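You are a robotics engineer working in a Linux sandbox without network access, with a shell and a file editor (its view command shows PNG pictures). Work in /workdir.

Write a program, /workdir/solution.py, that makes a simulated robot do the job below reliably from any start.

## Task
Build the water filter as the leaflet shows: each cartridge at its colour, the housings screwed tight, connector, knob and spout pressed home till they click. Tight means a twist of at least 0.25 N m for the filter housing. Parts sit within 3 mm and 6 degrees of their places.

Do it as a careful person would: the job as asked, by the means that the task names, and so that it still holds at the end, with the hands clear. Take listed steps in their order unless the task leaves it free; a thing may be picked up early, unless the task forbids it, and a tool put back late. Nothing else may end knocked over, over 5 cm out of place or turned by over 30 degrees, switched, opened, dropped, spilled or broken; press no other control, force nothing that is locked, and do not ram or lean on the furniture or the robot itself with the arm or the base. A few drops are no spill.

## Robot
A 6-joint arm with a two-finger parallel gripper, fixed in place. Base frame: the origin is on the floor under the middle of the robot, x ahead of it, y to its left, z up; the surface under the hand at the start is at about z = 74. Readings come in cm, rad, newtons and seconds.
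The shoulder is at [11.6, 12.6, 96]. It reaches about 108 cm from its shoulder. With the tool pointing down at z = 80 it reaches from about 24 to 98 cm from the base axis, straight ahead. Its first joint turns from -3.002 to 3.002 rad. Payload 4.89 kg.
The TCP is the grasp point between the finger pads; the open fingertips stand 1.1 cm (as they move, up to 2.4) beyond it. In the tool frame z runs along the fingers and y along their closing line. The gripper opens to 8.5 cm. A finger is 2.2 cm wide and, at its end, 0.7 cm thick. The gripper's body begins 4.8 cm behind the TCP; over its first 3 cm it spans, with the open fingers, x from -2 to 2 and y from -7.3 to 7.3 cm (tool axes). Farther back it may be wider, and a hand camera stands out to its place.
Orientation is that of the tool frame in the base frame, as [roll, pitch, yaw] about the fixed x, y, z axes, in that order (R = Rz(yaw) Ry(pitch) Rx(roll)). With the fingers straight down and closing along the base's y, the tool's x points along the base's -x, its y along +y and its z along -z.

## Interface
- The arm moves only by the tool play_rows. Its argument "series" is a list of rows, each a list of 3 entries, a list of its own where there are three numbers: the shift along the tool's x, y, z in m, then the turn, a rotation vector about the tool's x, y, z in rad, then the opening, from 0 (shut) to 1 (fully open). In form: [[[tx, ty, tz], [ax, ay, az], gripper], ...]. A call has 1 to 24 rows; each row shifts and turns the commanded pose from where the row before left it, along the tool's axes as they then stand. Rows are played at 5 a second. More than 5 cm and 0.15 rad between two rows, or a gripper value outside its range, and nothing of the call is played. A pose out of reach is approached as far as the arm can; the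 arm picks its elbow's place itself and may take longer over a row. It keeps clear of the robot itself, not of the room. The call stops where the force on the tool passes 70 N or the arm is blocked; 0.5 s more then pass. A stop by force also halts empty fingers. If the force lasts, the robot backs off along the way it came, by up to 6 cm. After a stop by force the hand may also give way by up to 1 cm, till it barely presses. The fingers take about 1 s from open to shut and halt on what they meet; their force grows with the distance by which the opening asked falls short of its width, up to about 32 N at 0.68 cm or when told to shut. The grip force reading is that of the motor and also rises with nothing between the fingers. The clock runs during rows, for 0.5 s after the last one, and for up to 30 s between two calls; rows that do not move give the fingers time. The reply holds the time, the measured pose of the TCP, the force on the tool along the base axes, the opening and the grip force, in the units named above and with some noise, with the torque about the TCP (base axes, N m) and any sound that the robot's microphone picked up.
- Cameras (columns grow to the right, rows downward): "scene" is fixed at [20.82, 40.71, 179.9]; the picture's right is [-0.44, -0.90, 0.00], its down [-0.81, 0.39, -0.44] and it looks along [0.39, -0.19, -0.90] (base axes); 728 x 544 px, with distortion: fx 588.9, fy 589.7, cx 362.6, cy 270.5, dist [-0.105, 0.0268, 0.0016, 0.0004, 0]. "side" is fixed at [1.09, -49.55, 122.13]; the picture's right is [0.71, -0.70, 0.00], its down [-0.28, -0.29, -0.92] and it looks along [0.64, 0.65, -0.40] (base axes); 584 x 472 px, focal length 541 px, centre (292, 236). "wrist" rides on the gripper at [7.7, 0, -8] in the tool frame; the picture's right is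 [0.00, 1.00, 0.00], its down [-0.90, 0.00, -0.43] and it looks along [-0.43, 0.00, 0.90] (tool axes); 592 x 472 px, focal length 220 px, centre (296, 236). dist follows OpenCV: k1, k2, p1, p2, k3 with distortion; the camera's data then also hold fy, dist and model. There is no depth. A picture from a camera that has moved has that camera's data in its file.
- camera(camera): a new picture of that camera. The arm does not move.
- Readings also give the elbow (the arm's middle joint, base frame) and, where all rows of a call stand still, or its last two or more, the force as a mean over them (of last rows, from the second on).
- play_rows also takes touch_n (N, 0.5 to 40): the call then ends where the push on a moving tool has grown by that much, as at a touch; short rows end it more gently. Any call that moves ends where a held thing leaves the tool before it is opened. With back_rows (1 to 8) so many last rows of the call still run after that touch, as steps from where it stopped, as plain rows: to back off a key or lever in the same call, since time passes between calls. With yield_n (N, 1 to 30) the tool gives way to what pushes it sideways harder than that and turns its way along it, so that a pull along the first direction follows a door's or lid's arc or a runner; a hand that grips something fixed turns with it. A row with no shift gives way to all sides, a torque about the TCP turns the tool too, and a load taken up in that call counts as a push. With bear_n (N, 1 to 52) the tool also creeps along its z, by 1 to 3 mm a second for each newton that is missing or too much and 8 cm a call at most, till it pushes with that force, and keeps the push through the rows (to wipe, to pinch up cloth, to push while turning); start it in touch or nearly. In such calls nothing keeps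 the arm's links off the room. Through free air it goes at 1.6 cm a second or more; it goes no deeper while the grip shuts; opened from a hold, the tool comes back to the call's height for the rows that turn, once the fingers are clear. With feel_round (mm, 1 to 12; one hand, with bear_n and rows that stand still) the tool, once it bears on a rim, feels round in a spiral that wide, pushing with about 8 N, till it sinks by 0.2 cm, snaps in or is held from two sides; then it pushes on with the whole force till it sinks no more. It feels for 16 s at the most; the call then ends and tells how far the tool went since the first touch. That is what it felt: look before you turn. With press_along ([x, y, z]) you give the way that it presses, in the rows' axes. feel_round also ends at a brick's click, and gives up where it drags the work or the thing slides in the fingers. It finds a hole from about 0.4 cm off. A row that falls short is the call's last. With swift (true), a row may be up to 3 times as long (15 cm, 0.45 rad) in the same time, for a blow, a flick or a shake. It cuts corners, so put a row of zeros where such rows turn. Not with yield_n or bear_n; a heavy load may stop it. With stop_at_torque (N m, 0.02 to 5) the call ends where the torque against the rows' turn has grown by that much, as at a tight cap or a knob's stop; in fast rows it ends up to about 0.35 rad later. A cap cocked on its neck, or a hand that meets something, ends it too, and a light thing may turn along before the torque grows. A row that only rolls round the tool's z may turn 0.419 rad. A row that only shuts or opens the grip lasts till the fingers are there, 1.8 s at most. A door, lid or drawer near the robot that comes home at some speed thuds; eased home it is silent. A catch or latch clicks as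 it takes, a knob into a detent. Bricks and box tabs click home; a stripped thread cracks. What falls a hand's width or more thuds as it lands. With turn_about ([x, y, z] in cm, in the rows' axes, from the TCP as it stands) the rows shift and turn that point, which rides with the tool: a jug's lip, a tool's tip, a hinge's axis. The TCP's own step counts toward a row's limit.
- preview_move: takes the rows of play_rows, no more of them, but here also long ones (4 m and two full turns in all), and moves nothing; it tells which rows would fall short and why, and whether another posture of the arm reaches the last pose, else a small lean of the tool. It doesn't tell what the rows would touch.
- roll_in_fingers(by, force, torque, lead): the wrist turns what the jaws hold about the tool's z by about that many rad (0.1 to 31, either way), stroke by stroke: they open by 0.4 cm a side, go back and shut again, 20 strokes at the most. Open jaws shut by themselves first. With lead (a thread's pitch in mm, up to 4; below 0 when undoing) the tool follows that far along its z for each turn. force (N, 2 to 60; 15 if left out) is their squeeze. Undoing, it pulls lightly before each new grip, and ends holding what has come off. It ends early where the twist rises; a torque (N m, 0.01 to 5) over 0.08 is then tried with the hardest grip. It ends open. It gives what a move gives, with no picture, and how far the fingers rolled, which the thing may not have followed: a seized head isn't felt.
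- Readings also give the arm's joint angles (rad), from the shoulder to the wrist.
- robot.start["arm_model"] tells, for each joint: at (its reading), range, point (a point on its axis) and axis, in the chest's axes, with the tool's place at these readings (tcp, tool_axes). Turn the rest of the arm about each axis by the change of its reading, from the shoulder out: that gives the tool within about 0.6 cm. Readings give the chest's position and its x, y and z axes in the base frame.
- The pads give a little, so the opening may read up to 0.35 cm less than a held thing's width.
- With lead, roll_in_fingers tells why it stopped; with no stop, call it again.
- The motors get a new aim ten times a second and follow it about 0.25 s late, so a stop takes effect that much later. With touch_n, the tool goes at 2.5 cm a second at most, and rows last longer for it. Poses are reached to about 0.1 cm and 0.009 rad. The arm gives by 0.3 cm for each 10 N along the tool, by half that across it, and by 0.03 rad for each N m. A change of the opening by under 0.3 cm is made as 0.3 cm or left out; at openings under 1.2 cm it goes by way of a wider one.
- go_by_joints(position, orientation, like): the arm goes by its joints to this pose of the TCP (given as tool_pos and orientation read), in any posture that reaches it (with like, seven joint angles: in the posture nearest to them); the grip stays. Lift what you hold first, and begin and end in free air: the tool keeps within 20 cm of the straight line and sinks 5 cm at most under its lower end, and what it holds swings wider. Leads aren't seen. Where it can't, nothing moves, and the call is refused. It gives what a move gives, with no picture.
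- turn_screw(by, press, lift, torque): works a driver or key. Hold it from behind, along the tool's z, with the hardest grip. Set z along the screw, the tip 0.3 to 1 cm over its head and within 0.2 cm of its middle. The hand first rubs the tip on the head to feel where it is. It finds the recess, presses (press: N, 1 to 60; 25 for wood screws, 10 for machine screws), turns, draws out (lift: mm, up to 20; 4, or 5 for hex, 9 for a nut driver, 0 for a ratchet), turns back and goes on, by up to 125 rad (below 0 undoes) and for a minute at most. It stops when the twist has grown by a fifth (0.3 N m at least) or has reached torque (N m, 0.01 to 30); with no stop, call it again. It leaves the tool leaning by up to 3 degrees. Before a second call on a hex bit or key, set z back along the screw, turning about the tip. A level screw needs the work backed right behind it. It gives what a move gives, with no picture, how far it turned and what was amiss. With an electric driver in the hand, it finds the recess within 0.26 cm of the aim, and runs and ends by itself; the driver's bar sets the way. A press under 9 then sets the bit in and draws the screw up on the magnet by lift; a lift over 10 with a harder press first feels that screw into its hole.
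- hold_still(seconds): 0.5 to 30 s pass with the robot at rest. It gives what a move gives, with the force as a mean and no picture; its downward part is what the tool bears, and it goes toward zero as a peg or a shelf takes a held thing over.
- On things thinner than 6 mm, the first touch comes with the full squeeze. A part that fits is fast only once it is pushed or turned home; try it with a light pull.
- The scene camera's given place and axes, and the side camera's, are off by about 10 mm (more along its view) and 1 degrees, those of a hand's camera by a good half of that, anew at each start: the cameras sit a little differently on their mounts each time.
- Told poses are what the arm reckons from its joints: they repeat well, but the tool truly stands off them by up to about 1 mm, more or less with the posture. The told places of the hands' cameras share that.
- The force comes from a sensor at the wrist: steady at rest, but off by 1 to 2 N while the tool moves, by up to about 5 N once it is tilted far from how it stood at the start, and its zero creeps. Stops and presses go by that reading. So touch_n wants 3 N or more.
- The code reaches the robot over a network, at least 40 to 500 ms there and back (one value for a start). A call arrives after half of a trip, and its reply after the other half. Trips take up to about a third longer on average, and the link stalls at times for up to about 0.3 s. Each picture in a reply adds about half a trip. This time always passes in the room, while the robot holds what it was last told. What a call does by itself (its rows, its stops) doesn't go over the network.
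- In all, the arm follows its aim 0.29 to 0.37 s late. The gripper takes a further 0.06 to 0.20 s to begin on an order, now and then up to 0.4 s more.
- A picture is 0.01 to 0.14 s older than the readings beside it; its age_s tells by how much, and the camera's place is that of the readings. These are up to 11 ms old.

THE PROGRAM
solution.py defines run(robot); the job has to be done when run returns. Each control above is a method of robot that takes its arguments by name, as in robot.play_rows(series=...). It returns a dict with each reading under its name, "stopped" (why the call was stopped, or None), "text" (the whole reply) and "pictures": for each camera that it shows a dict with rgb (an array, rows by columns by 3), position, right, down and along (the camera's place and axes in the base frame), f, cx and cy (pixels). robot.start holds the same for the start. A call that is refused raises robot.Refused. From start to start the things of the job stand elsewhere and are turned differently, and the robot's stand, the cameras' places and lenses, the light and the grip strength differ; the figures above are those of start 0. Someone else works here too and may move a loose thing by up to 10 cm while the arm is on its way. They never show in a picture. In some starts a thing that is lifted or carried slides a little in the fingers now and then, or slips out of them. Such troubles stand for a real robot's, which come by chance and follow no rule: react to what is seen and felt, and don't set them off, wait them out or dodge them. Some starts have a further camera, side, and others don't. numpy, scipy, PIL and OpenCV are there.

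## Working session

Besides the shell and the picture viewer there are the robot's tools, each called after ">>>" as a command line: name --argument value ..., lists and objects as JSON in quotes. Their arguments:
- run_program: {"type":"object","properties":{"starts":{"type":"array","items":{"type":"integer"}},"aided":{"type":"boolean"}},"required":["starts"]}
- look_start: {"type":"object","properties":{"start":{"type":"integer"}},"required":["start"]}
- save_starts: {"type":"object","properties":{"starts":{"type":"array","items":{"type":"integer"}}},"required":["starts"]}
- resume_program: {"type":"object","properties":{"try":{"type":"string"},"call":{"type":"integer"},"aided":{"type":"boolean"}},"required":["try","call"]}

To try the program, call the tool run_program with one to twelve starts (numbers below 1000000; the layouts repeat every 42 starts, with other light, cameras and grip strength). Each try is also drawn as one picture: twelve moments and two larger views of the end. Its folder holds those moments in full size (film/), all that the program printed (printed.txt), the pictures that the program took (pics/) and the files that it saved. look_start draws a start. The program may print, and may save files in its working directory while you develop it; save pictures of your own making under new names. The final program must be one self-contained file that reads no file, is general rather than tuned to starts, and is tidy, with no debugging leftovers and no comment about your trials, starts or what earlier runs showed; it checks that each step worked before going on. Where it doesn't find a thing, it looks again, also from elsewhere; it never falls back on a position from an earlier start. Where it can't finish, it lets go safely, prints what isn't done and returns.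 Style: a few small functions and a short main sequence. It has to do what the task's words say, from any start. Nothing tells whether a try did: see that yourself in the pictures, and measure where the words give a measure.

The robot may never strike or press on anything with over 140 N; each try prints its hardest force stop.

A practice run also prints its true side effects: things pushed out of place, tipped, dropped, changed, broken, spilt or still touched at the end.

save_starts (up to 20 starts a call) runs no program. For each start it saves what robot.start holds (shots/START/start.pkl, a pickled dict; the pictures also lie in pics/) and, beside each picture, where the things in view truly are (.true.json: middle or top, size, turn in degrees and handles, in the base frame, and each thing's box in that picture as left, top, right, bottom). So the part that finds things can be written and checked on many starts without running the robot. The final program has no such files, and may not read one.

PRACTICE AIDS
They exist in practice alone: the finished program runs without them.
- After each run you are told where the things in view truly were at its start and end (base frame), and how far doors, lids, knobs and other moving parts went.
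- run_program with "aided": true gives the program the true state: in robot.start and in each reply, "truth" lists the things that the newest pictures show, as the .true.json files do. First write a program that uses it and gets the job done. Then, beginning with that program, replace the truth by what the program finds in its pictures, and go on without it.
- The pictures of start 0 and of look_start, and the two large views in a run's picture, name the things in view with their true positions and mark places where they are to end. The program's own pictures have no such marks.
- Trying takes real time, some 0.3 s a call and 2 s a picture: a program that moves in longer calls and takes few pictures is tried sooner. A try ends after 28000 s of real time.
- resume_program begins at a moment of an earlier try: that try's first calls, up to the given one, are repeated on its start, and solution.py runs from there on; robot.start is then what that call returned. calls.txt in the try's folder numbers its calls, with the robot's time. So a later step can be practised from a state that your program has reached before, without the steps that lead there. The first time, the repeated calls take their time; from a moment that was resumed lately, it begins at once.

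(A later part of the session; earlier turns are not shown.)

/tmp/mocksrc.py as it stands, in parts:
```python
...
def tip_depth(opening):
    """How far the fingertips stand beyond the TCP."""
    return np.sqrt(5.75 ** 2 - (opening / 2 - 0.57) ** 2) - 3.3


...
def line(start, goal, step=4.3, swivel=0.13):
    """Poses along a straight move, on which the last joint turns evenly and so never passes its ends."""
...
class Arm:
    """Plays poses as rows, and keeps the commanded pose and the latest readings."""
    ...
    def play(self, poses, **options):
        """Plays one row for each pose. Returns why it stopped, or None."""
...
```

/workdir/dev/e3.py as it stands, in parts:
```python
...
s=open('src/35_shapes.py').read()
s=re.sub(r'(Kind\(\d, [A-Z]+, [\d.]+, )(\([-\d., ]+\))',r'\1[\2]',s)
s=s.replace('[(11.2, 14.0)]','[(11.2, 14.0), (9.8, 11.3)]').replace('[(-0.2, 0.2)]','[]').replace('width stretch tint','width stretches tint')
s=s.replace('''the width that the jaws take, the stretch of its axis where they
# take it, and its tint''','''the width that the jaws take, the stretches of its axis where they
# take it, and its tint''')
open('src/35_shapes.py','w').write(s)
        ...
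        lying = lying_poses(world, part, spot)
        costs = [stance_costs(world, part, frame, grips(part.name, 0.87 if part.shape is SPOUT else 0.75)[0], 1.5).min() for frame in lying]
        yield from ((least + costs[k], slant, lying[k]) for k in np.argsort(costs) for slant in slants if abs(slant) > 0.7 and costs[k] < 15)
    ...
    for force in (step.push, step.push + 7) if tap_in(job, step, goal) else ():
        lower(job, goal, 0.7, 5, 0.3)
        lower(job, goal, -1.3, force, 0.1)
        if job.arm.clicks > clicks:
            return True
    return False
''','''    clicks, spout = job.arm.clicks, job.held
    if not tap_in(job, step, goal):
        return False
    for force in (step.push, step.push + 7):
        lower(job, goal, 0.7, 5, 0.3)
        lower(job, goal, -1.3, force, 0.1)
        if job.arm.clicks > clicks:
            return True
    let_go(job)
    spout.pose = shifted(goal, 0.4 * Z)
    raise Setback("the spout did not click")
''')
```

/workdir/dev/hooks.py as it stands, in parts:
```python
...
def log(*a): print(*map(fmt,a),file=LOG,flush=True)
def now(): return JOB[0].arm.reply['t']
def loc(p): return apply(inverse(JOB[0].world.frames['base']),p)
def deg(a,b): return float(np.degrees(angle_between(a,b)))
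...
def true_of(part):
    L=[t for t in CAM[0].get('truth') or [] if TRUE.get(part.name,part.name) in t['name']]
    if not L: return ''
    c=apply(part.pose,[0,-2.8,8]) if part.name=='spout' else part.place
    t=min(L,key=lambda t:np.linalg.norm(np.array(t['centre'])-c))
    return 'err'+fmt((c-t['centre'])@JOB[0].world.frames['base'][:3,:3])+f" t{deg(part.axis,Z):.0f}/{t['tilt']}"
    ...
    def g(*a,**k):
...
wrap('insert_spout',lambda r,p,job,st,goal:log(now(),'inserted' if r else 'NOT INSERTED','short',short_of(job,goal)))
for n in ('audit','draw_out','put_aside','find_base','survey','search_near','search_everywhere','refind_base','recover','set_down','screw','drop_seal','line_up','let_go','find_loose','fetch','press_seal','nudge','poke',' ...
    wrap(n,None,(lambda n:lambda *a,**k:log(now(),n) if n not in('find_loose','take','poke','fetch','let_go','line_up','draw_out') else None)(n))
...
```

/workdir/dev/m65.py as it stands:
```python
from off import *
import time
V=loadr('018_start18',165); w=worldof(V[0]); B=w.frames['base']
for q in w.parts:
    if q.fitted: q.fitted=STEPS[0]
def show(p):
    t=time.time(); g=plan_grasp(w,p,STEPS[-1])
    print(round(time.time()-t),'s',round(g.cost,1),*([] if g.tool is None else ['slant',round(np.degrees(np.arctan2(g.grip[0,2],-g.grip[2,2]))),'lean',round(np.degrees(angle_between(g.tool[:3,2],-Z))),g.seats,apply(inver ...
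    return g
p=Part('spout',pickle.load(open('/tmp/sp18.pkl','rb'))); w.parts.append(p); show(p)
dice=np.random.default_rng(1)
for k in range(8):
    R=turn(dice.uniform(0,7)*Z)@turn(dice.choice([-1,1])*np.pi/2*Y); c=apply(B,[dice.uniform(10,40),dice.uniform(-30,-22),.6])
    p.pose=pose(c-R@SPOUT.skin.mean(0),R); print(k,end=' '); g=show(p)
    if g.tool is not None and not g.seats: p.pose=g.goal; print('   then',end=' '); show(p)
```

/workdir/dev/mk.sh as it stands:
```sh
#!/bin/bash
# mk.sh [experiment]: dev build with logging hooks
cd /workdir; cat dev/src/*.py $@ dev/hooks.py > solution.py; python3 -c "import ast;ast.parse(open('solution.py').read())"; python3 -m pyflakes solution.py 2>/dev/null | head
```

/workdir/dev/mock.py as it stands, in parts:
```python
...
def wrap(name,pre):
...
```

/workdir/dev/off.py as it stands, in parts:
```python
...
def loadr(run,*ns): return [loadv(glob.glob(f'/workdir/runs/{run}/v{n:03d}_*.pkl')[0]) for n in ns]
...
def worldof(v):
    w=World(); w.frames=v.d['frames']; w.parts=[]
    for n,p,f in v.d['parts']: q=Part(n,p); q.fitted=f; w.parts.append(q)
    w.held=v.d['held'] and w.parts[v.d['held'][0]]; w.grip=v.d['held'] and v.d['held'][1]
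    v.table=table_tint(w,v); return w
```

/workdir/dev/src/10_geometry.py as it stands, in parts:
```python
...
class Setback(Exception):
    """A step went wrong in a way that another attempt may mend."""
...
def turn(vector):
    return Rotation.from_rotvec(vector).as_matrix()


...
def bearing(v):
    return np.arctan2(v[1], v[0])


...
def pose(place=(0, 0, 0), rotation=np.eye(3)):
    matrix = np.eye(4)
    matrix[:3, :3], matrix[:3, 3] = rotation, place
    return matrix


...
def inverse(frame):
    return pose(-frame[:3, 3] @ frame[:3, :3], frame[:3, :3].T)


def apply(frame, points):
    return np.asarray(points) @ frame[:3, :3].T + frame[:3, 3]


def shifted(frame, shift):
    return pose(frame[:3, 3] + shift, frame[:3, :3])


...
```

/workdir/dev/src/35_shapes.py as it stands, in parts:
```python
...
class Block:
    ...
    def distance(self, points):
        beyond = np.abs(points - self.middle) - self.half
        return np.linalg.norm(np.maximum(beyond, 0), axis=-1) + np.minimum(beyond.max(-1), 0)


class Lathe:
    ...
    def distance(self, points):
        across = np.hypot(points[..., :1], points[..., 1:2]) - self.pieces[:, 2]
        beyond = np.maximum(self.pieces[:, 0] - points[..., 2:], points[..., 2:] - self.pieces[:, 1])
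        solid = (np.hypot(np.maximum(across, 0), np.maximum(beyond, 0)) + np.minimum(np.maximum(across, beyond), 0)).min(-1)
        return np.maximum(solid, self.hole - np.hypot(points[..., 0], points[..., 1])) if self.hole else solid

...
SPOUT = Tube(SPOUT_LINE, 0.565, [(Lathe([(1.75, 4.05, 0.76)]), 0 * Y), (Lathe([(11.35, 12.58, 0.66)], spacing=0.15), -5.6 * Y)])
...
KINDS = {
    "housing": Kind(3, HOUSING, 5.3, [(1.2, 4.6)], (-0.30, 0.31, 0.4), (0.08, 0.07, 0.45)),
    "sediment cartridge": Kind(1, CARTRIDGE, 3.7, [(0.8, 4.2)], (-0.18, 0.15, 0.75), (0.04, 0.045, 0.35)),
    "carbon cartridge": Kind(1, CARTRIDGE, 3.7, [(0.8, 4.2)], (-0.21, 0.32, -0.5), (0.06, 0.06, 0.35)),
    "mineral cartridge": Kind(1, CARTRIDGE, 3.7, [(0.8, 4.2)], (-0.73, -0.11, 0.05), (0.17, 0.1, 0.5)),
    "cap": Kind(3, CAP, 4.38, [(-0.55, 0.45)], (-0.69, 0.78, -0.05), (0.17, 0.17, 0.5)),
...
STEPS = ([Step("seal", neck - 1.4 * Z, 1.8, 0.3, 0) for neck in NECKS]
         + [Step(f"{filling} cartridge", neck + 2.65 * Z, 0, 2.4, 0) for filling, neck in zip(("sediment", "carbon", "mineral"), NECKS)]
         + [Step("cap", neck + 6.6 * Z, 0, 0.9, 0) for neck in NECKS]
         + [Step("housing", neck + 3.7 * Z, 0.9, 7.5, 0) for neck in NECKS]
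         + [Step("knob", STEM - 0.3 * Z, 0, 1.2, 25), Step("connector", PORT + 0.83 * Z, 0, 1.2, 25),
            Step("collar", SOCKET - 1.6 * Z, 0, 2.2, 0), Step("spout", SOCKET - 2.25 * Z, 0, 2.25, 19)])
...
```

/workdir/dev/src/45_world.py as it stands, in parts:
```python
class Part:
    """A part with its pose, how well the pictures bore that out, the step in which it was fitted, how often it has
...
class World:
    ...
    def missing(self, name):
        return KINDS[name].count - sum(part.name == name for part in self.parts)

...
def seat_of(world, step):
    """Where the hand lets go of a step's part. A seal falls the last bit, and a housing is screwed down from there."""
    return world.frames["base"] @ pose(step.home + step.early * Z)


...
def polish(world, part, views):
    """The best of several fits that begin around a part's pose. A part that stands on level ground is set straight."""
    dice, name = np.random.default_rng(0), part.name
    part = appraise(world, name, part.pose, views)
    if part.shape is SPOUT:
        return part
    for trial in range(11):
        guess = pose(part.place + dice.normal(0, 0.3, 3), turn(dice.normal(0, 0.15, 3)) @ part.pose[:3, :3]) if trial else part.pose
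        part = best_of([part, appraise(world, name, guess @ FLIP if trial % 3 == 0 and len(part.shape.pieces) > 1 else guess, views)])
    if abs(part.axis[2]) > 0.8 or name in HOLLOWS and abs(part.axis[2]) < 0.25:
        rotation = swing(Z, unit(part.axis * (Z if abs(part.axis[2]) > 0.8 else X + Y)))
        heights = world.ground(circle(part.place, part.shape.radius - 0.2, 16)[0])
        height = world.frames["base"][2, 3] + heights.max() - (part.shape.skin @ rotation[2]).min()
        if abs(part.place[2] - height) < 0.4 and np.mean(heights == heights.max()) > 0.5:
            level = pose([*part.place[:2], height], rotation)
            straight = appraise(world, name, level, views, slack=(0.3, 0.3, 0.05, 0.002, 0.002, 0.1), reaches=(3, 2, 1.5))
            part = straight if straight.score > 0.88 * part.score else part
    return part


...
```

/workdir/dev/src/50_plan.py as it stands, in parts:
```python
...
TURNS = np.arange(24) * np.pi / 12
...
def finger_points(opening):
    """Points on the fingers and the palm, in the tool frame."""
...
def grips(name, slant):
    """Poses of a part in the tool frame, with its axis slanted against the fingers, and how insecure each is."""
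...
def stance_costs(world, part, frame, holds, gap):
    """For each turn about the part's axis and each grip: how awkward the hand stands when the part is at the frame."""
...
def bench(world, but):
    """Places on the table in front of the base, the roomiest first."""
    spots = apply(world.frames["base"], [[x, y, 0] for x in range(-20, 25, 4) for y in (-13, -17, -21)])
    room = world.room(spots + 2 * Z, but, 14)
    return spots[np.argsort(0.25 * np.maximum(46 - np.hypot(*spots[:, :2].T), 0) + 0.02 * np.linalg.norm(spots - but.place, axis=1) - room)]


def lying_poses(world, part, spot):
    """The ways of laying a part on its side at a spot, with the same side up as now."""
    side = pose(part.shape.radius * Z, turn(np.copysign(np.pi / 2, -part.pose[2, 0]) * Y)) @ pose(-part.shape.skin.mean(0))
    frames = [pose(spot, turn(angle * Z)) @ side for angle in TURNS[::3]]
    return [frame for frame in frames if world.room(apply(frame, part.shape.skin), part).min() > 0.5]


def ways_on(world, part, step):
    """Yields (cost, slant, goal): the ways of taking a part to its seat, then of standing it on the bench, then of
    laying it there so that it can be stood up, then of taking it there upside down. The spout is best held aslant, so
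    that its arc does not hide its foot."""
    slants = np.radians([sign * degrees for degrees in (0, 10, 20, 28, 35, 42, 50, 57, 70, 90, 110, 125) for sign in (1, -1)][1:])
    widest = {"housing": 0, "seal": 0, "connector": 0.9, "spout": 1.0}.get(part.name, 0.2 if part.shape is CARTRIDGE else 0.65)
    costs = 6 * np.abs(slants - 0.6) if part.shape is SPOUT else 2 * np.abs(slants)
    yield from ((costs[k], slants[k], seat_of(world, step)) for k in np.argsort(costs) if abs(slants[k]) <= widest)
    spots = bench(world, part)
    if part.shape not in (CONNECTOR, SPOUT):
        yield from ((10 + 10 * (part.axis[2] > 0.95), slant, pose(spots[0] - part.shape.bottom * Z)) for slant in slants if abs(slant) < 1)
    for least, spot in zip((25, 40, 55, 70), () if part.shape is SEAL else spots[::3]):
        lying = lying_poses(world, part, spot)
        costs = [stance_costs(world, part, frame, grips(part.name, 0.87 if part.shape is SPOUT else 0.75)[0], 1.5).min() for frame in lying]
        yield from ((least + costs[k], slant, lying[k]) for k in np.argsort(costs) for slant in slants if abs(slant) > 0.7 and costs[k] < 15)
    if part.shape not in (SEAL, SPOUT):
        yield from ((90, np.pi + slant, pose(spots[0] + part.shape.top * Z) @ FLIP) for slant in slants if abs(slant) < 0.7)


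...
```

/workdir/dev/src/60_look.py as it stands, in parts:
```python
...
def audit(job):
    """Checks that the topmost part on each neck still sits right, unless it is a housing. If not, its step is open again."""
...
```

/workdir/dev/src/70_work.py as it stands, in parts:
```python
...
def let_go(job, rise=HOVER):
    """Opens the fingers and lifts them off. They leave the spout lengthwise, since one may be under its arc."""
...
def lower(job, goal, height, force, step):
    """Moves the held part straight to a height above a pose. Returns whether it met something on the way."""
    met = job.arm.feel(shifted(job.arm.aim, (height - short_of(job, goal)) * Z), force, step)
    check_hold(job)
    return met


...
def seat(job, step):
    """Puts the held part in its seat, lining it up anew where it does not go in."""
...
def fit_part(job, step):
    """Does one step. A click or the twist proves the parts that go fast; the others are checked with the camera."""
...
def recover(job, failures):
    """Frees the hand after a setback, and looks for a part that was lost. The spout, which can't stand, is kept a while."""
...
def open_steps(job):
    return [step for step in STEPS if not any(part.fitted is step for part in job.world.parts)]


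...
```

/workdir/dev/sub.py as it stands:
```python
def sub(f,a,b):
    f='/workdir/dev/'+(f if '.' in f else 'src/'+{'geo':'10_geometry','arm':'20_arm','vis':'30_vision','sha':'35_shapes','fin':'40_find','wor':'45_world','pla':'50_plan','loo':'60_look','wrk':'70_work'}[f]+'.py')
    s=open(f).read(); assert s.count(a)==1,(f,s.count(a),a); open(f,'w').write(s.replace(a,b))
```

```bash
cd /workdir/dev; cat > m66.py <<'E'
from off import *
import time
V=loadr('018_start18',165); w=worldof(V[0]); B=w.frames['base']
p=Part('spout',pose()); w.parts.append(p)
for sl in np.radians([42,50,57,-50,-57,90]):
    holds,ins=grips('spout',sl); print(round(np.degrees(sl)),end=' ')
    for sgn in (1,-1):
      for ang in TURNS[::3]:
        R=turn(ang*Z)@turn(sgn*np.pi/2*Y); c=apply(B,[10,-21,.6]); p.pose=pose(c-R@(SPOUT.skin.mean(0)*[0,1,1]),R)
        pk=stance_costs(w,p,p.pose,holds,1.5)+ins; print(f'{pk.min():5.1f}',end=' ')
      print('|',end='')
    print()
print(SPOUT.skin.mean(0))
for sl in np.radians([50,57]):
  holds,ins=grips('spout',sl)
  for h,i in zip(holds,ins):
    f=apply(inverse(h),finger_points(1.16)); f2=apply(inverse(h),finger_points(2.66))
    low=min(-f[:,0].min(),f[:,0].max())
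    if low<.7: print(round(np.degrees(sl)),'below axis',round(low,2),'ins',round(i,1),'shut',SPOUT.distance(f).min().round(2),SPOUT.distance(f2).min().round(2),apply(inverse(h),tip_depth(1.16)*Z))
E
timeout 500 python3 m66.py
```

```text
42   inf   inf   inf   inf   inf   inf   inf   inf |  inf   inf   inf   inf   inf   inf   inf   inf |
50   inf   inf   inf   inf   inf   inf   inf   inf |  inf   inf   inf   inf   inf   inf   inf   inf |
57   7.6   7.5   7.7   8.2   inf   inf   7.6   7.5 |  inf   inf   7.6   7.5   7.5   7.5   7.7   8.1 |
-50   inf   inf   inf   inf   inf   inf   inf   inf |  inf   inf   inf   inf   inf   inf   inf   inf |
-57   inf   8.3   7.9   7.6   inf   inf   8.0   8.7 |  inf   inf   8.1   8.9   inf   8.6   7.9   7.6 |
90   1.6   1.7   2.0   2.4   inf   2.2   1.9   1.7 |  inf   2.2   1.9   1.7   1.6   1.8   2.0   2.4 |
[-0.    -1.894  9.284]
50 below axis 0.49 ins 6.5 shut -0.01 0.73 [-0.219  0.    10.211]
50 below axis 0.56 ins 6.0 shut -0.03 0.72 [-0.142  0.    10.147]
50 below axis 0.68 ins 5.3 shut -0.03 0.72 [-0.027  0.    10.051]
50 below axis 0.45 ins 7.2 shut -0.03 0.72 [-0.252  0.     9.783]
50 below axis 0.57 ins 6.4 shut -0.01 0.73 [-0.137  0.     9.686]
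57 below axis 0.64 ins 6.3 shut -0.02 0.72 [ 0.042  0.    10.523]
57 below axis 0.42 ins 6.5 shut -0.01 0.72 [-0.176  0.    10.187]
57 below axis 0.51 ins 5.9 shut -0.02 0.72 [-0.092  0.    10.133]
57 below axis 0.63 ins 5.1 shut -0.03 0.72 [ 0.034  0.    10.051]
57 below axis 0.44 ins 7.0 shut -0.02 0.72 [-0.157  0.     9.758]
57 below axis 0.57 ins 6.3 shut -0.03 0.72 [-0.031  0.     9.676]
```

```bash
cd /workdir/dev; cat > e4.py <<'E'
from sub import sub
sub('pla','0.87 if part.shape is SPOUT else 0.75','0.99 if part.shape is SPOUT else 0.75')
sub('pla','''    laying it there so that it can be stood up, then of taking it there upside down. The spout is best held aslant, so
    that its arc does not hide its foot."""''','''    laying it there so that it can be stood up, then of taking it there upside down. The spout is best held aslant, so
    that its arc does not hide its foot. It can stand only in its socket, where it may first face any way."""''')
sub('pla','''    spots = bench(world, part)
''','''    for spin in TURNS[6::6] if part.shape is SPOUT else ():
        yield from ((9.9, slant, seat_of(world, step) @ pose(rotation=turn(spin * Z))) for slant in slants if 0.8 < abs(slant) <= widest)
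    spots = bench(world, part)
''')
sub('wrk','''    for force in (step.push, step.push + 7):
        lower(job, goal, 0.7, 5, 0.3)
        lower(job, goal, -1.3, force, 0.1)
        if job.arm.clicks > clicks:
            return True
    let_go(job)
    spout.pose = shifted(goal, 0.4 * Z)
    raise Setback("the spout did not click")
''','''    lower(job, goal, 0.7, 5, 0.3)
    for force in (step.push, step.push + 7) if job.seat[0, 0] > 0.99 else ():
        lower(job, goal, -1.3, force, 0.1)
        if job.arm.clicks > clicks:
            return True
    let_go(job)
    spout.pose = shifted(goal, 0.4 * Z)
    raise Setback("the spout stands loose in its socket")
''')
sub('wor','''    if part.shape is SPOUT:
        return part
''','''    if part.shape is SPOUT:
        part.pose = shifted(part.pose, max(world.frames["base"][2, 3] - apply(part.pose, SPOUT.skin)[:, 2].min(), 0) * Z)
        return part
''')
sub('m65.py','''    if g.tool is not None and not g.seats: p.pose=g.goal; print('   then',end=' '); show(p)''','''    while g.tool is not None and (not g.seats or (inverse(B)@g.goal)[0,0]<.99): p.pose=g.goal; print('   then',round(np.degrees(bearing((inverse(B)@g.goal)[:3,0]))),end=' '); g=show(p)''')
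E
python3 e4.py; timeout 500 python3 m65.py | head -30; grep -n "tapped\|insert_spout" ../runs/018_start1[79]/log.txt ../runs/018_start2[02]/log.txt | cut -c1-170
```

```text
4 s 19.9 slant 57 lean 36 True [ 0.092 -0.    10.133]
0 2 s inf
1 2 s inf
2 2 s inf
3 2 s inf
4 3 s inf
5 3 s 13.6 slant -57 lean 33 True [ 0.176 -0.    10.187]
6 2 s inf
7 3 s inf
../runs/018_start17/log.txt:294:1086.90 tapped in short 1.38 [-0.18 0.06 -1.38]
../runs/018_start17/log.txt:295:    1092.50 insert_spout touch=19 at [11.99 1.02 16.37] F [3.20 -1.60 -1.10] Tz 0.05 w 1.16 heard: snap stopped in row 17: the force
../runs/018_start19/log.txt:271:1075.50 tapped in short 1.38 [-0.03 0.03 -1.38]
../runs/018_start19/log.txt:272:    1080.90 insert_spout touch=19 at [11.98 1.05 16.52] F [-1.00 -0.10 1.30] Tz 0.00 w 1.15 heard: snap stopped in row 15: the force
../runs/018_start20/log.txt:295:1092.50 tapped in short 1.37 [-0.02 0.05 -1.37]
../runs/018_start20/log.txt:296:    1097.70 insert_spout touch=19 at [11.89 1.24 16.47] F [0.90 0.50 -0.30] Tz 0.00 w 1.17 heard: snap stopped in row 16: the force
../runs/018_start22/log.txt:277:1004.40 tapped in short 1.35 [-0.01 0.05 -1.35]
../runs/018_start22/log.txt:278:    1009.60 insert_spout touch=19 at [12.02 1.02 16.35] F [0.90 -1.30 0.50] Tz 0.08 w 1.16 heard: snap stopped in row 15: the force
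```

```bash
cd /workdir/dev; cat > m67.py <<'E'
from off import *
import time
V=loadr('018_start18',165); w=worldof(V[0]); B=w.frames['base']
p=Part('spout',pose()); w.parts.append(p)
dice=np.random.default_rng(1)
for k in range(3):
    R=turn(dice.uniform(0,7)*Z)@turn(dice.choice([-1,1])*np.pi/2*Y); c=apply(B,[dice.uniform(10,40),dice.uniform(-30,-22),.6])
    p.pose=pose(c-R@SPOUT.skin.mean(0),R); print(c,R[2,0])
    for sl in np.radians([57,-57,90]):
        h,i=grips('spout',sl); print(round(np.degrees(sl)),stance_costs(w,p,p.pose,h,1.5).min(1)[::6],end=' ')
    print(len(lying_poses(w,p,bench(w,p)[0])))
for spin in TURNS[::6]:
    for sl in np.radians([57,-57]):
        h,i=grips('spout',sl); c=stance_costs(w,p,seat_of(w,STEPS[-1])@pose(rotation=turn(spin*Z)),h,.8)[::6]
        low=[abs(apply(inverse(g),finger_points(1.16))[:,0]).max()>0 and min(-apply(inverse(g),finger_points(1.16))[:,0].min(),apply(inverse(g),finger_points(1.16))[:,0].max())<.46 for g in h]
        print(round(np.degrees(spin)),round(np.degrees(sl)),c.min(1),c[:,low].min(1),end=' | ')
    print()
E
timeout 500 python3 m67.py
```

```text
[49.83   2.338 74.532] -1.0000000000000002
57 [inf inf inf inf] -57 [inf inf inf inf] 90 [0.685   inf   inf   inf] 8
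[49.581 -6.089 74.526] -1.0
57 [inf inf inf inf] -57 [inf inf inf inf] 90 [0.847   inf   inf   inf] 8
[47.977  5.69  74.531] -1.0
57 [inf inf inf inf] -57 [inf inf inf inf] 90 [inf inf inf inf] 8
0 57 [  inf 2.986 3.634   inf] [  inf 2.986 3.634   inf] | 0 -57 [3.048   inf   inf   inf] [3.048   inf   inf   inf] | 
90 57 [2.986 3.634   inf   inf] [2.986 3.634   inf   inf] | 90 -57 [  inf   inf   inf 3.048] [  inf   inf   inf 3.048] | 
180 57 [3.634   inf   inf 2.986] [3.634   inf   inf 2.986] | 180 -57 [  inf   inf 3.048   inf] [  inf   inf 3.048   inf] | 
270 57 [  inf   inf 2.986 3.634] [  inf   inf 2.986 3.634] | 270 -57 [  inf 3.048   inf   inf] [  inf 3.048   inf   inf] | 
```

```bash
cd /workdir/dev; cat > e5.py <<'E'
from sub import sub
sub('pla','''    spots = apply(world.frames["base"], [[x, y, 0] for x in range(-20, 25, 4) for y in (-13, -17, -21)])
''','''    spots = apply(world.frames["base"], [[x, y, 0] for x in range(-20, 25, 4) for y in (-13, -17, -21)])
    spots[:, 2] = world.frames["base"][2, 3]
''')
sub('m65.py','''dice.uniform(-30,-22),.6])''','''dice.uniform(-30,-22),.6]); c[2]=B[2,3]+.565''')
E
python3 e5.py; timeout 500 python3 m65.py | head -30
```

```text
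3 s 19.9 slant 57 lean 36 True [ 0.092 -0.    10.133]
0 2 s 28.2 slant 90 lean 0 False [ 0.15 -0.   12.2 ]
   then -77 5 s 20.6 slant -57 lean 33 True [-0.176  0.    10.187]
   then 90 2 s 2.8 slant -28 lean 28 True [-0.     0.587 11.496]
1 2 s 28.1 slant 90 lean 0 False [ 0.15 -0.   12.2 ]
   then -77 5 s 20.6 slant -57 lean 33 True [-0.176  0.    10.187]
   then 90 2 s 2.8 slant -28 lean 28 True [-0.     0.587 11.496]
2 2 s 28.1 slant 90 lean 0 False [ 0.15  0.   12.2 ]
   then -77 5 s 20.6 slant -57 lean 33 True [-0.176  0.    10.187]
   then 90 2 s 2.8 slant -28 lean 28 True [-0.     0.587 11.496]
3 3 s 28.3 slant -90 lean 0 False [ 0.15 -0.   12.2 ]
   then -77 5 s 20.4 slant -57 lean 33 True [-0.176  0.    10.187]
   then 90 2 s 2.8 slant -28 lean 28 True [-0.     0.587 11.496]
4 2 s 13.2 slant -50 lean 40 True [0.252 0.    9.783]
5 2 s 13.2 slant -50 lean 40 True [0.252 0.    9.783]
6 2 s 27.7 slant -90 lean 0 False [-0.15 -0.   12.2 ]
   then 103 2 s 13.5 slant -57 lean 33 True [ 0.176  0.    10.187]
7 2 s 13.7 slant -50 lean 40 True [0.252 0.    9.783]
```

```bash
cd /workdir/dev; cat > x4.py <<'E'

DICE=[None]; LEFT={}; NOW=[None]
RATE={'seal':.5,'cartridge':.5,'cap':.6,'housing':.6,'knob':1.4,'connector':1.4,'collar':1.5,'spout':1.8}
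_move=Arm.move
def move(arm,*goals):
    job=JOB[0]
    if job.held and TAG[0] in ('line_up','set_down') and len(goals)>1 and LEFT.get(NOW[0],0)>0 and DICE[0].random()<(.9 if TAG[0]=='line_up' else .5):
        poses=[arm.aim]
        for goal in goals: poses+=line(poses[-1],goal)
        if len(poses)>6:
            LEFT[NOW[0]]-=1; k=DICE[0].integers(3,len(poses)-2)
            arm.play(poses[1:k]); w=arm.asked; arm.asked=min(arm.opening+2,8.5); arm.play(poses[k:k+3]); arm.asked=w
            log(now(),'TESTDROP',job.held.name,loc(poses[k][:3,3])); e=Setback('test drop'); e.told=1; raise e
    return _move(arm,*goals)
Arm.move=move
def build(job):
    DICE[0]=np.random.default_rng(int(abs(job.mount[0,3])*1e6))
    for st in STEPS:
        r=RATE[st.name.split()[-1]]; LEFT[id(st)]=int(r)+(DICE[0].random()<r%1)
    failures,checked,real=0,False,0
    while open_steps(job):
        try:
            if failures: recover(job,real+1)
            st=open_steps(job)[0]; NOW[0]=id(st)
            if st.name=='housing' and not checked: audit(job); checked=True
            fit_part(job,open_steps(job)[0])
            failures,real,job.world.misses=0,0,[]
        except Exception as e:
            failures+=1; real+=str(e)!='test drop'
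            if real>4:
                st=open_steps(job)[0]; log(now(),'GIVEUP',st.name); print('GIVEUP',st.name)
                STEPS[:]=[s for s in STEPS if s.home[0]!=st.home[0] or s is not st and st.name=='collar' or any(p.fitted is s for p in job.world.parts)]
                real=0
                if now()>2600: raise
E
python3 - <<'E'
from sub import sub
sub('hooks.py','''for n in ('audit',''','''def newfound(r,p,w,*a,**k):
    if JOB[0].surveys>1 or len(a)>3:
        for q in w.parts:
            if q not in p: log(now(),f'#{SHOT[0]} found',q.name,q.score,loc(q.place),true_of(q))
        log(now(),'missing',[n for n in KINDS if w.missing(n)],'cpu',int(time.process_time()))
wrap('find_parts',newfound,lambda w,*a,**k:list(w.parts))
wrap('plan_nudge',lambda r,p,w,part:log(now(),'nudgeplan',*([] if r is None else [loc(apply(r[0],tip_depth(0)*Z)),r[1]@w.frames['base'][:3,:3],'lean',deg(r[0][:3,2],-Z)])))
for n in ('audit',''')
E
grep -n "STEPS\[-1\]" src/*.py | cut -c1-120; ./mk.sh dev/x4.py; cd /workdir/dev; timeout 400 python3 mock.py 3 2>&1 | tail -5 | cut -c1-600
```

```text
src/45_world.py:161:    holders = [world.frames[name] @ pose(place) for name, place in (("spout board", SPOUT_HOLDER), (
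The filter is built.
3 sim 790 calls 328 pics 102 cpu 39 mine:up c16 b-50 l41 | (7s 3) | (7s 3) | conn:seat c14 b-50 l42n | coll:seat c5 b-10 l18 | spou:seat c3 b-28 l32
```

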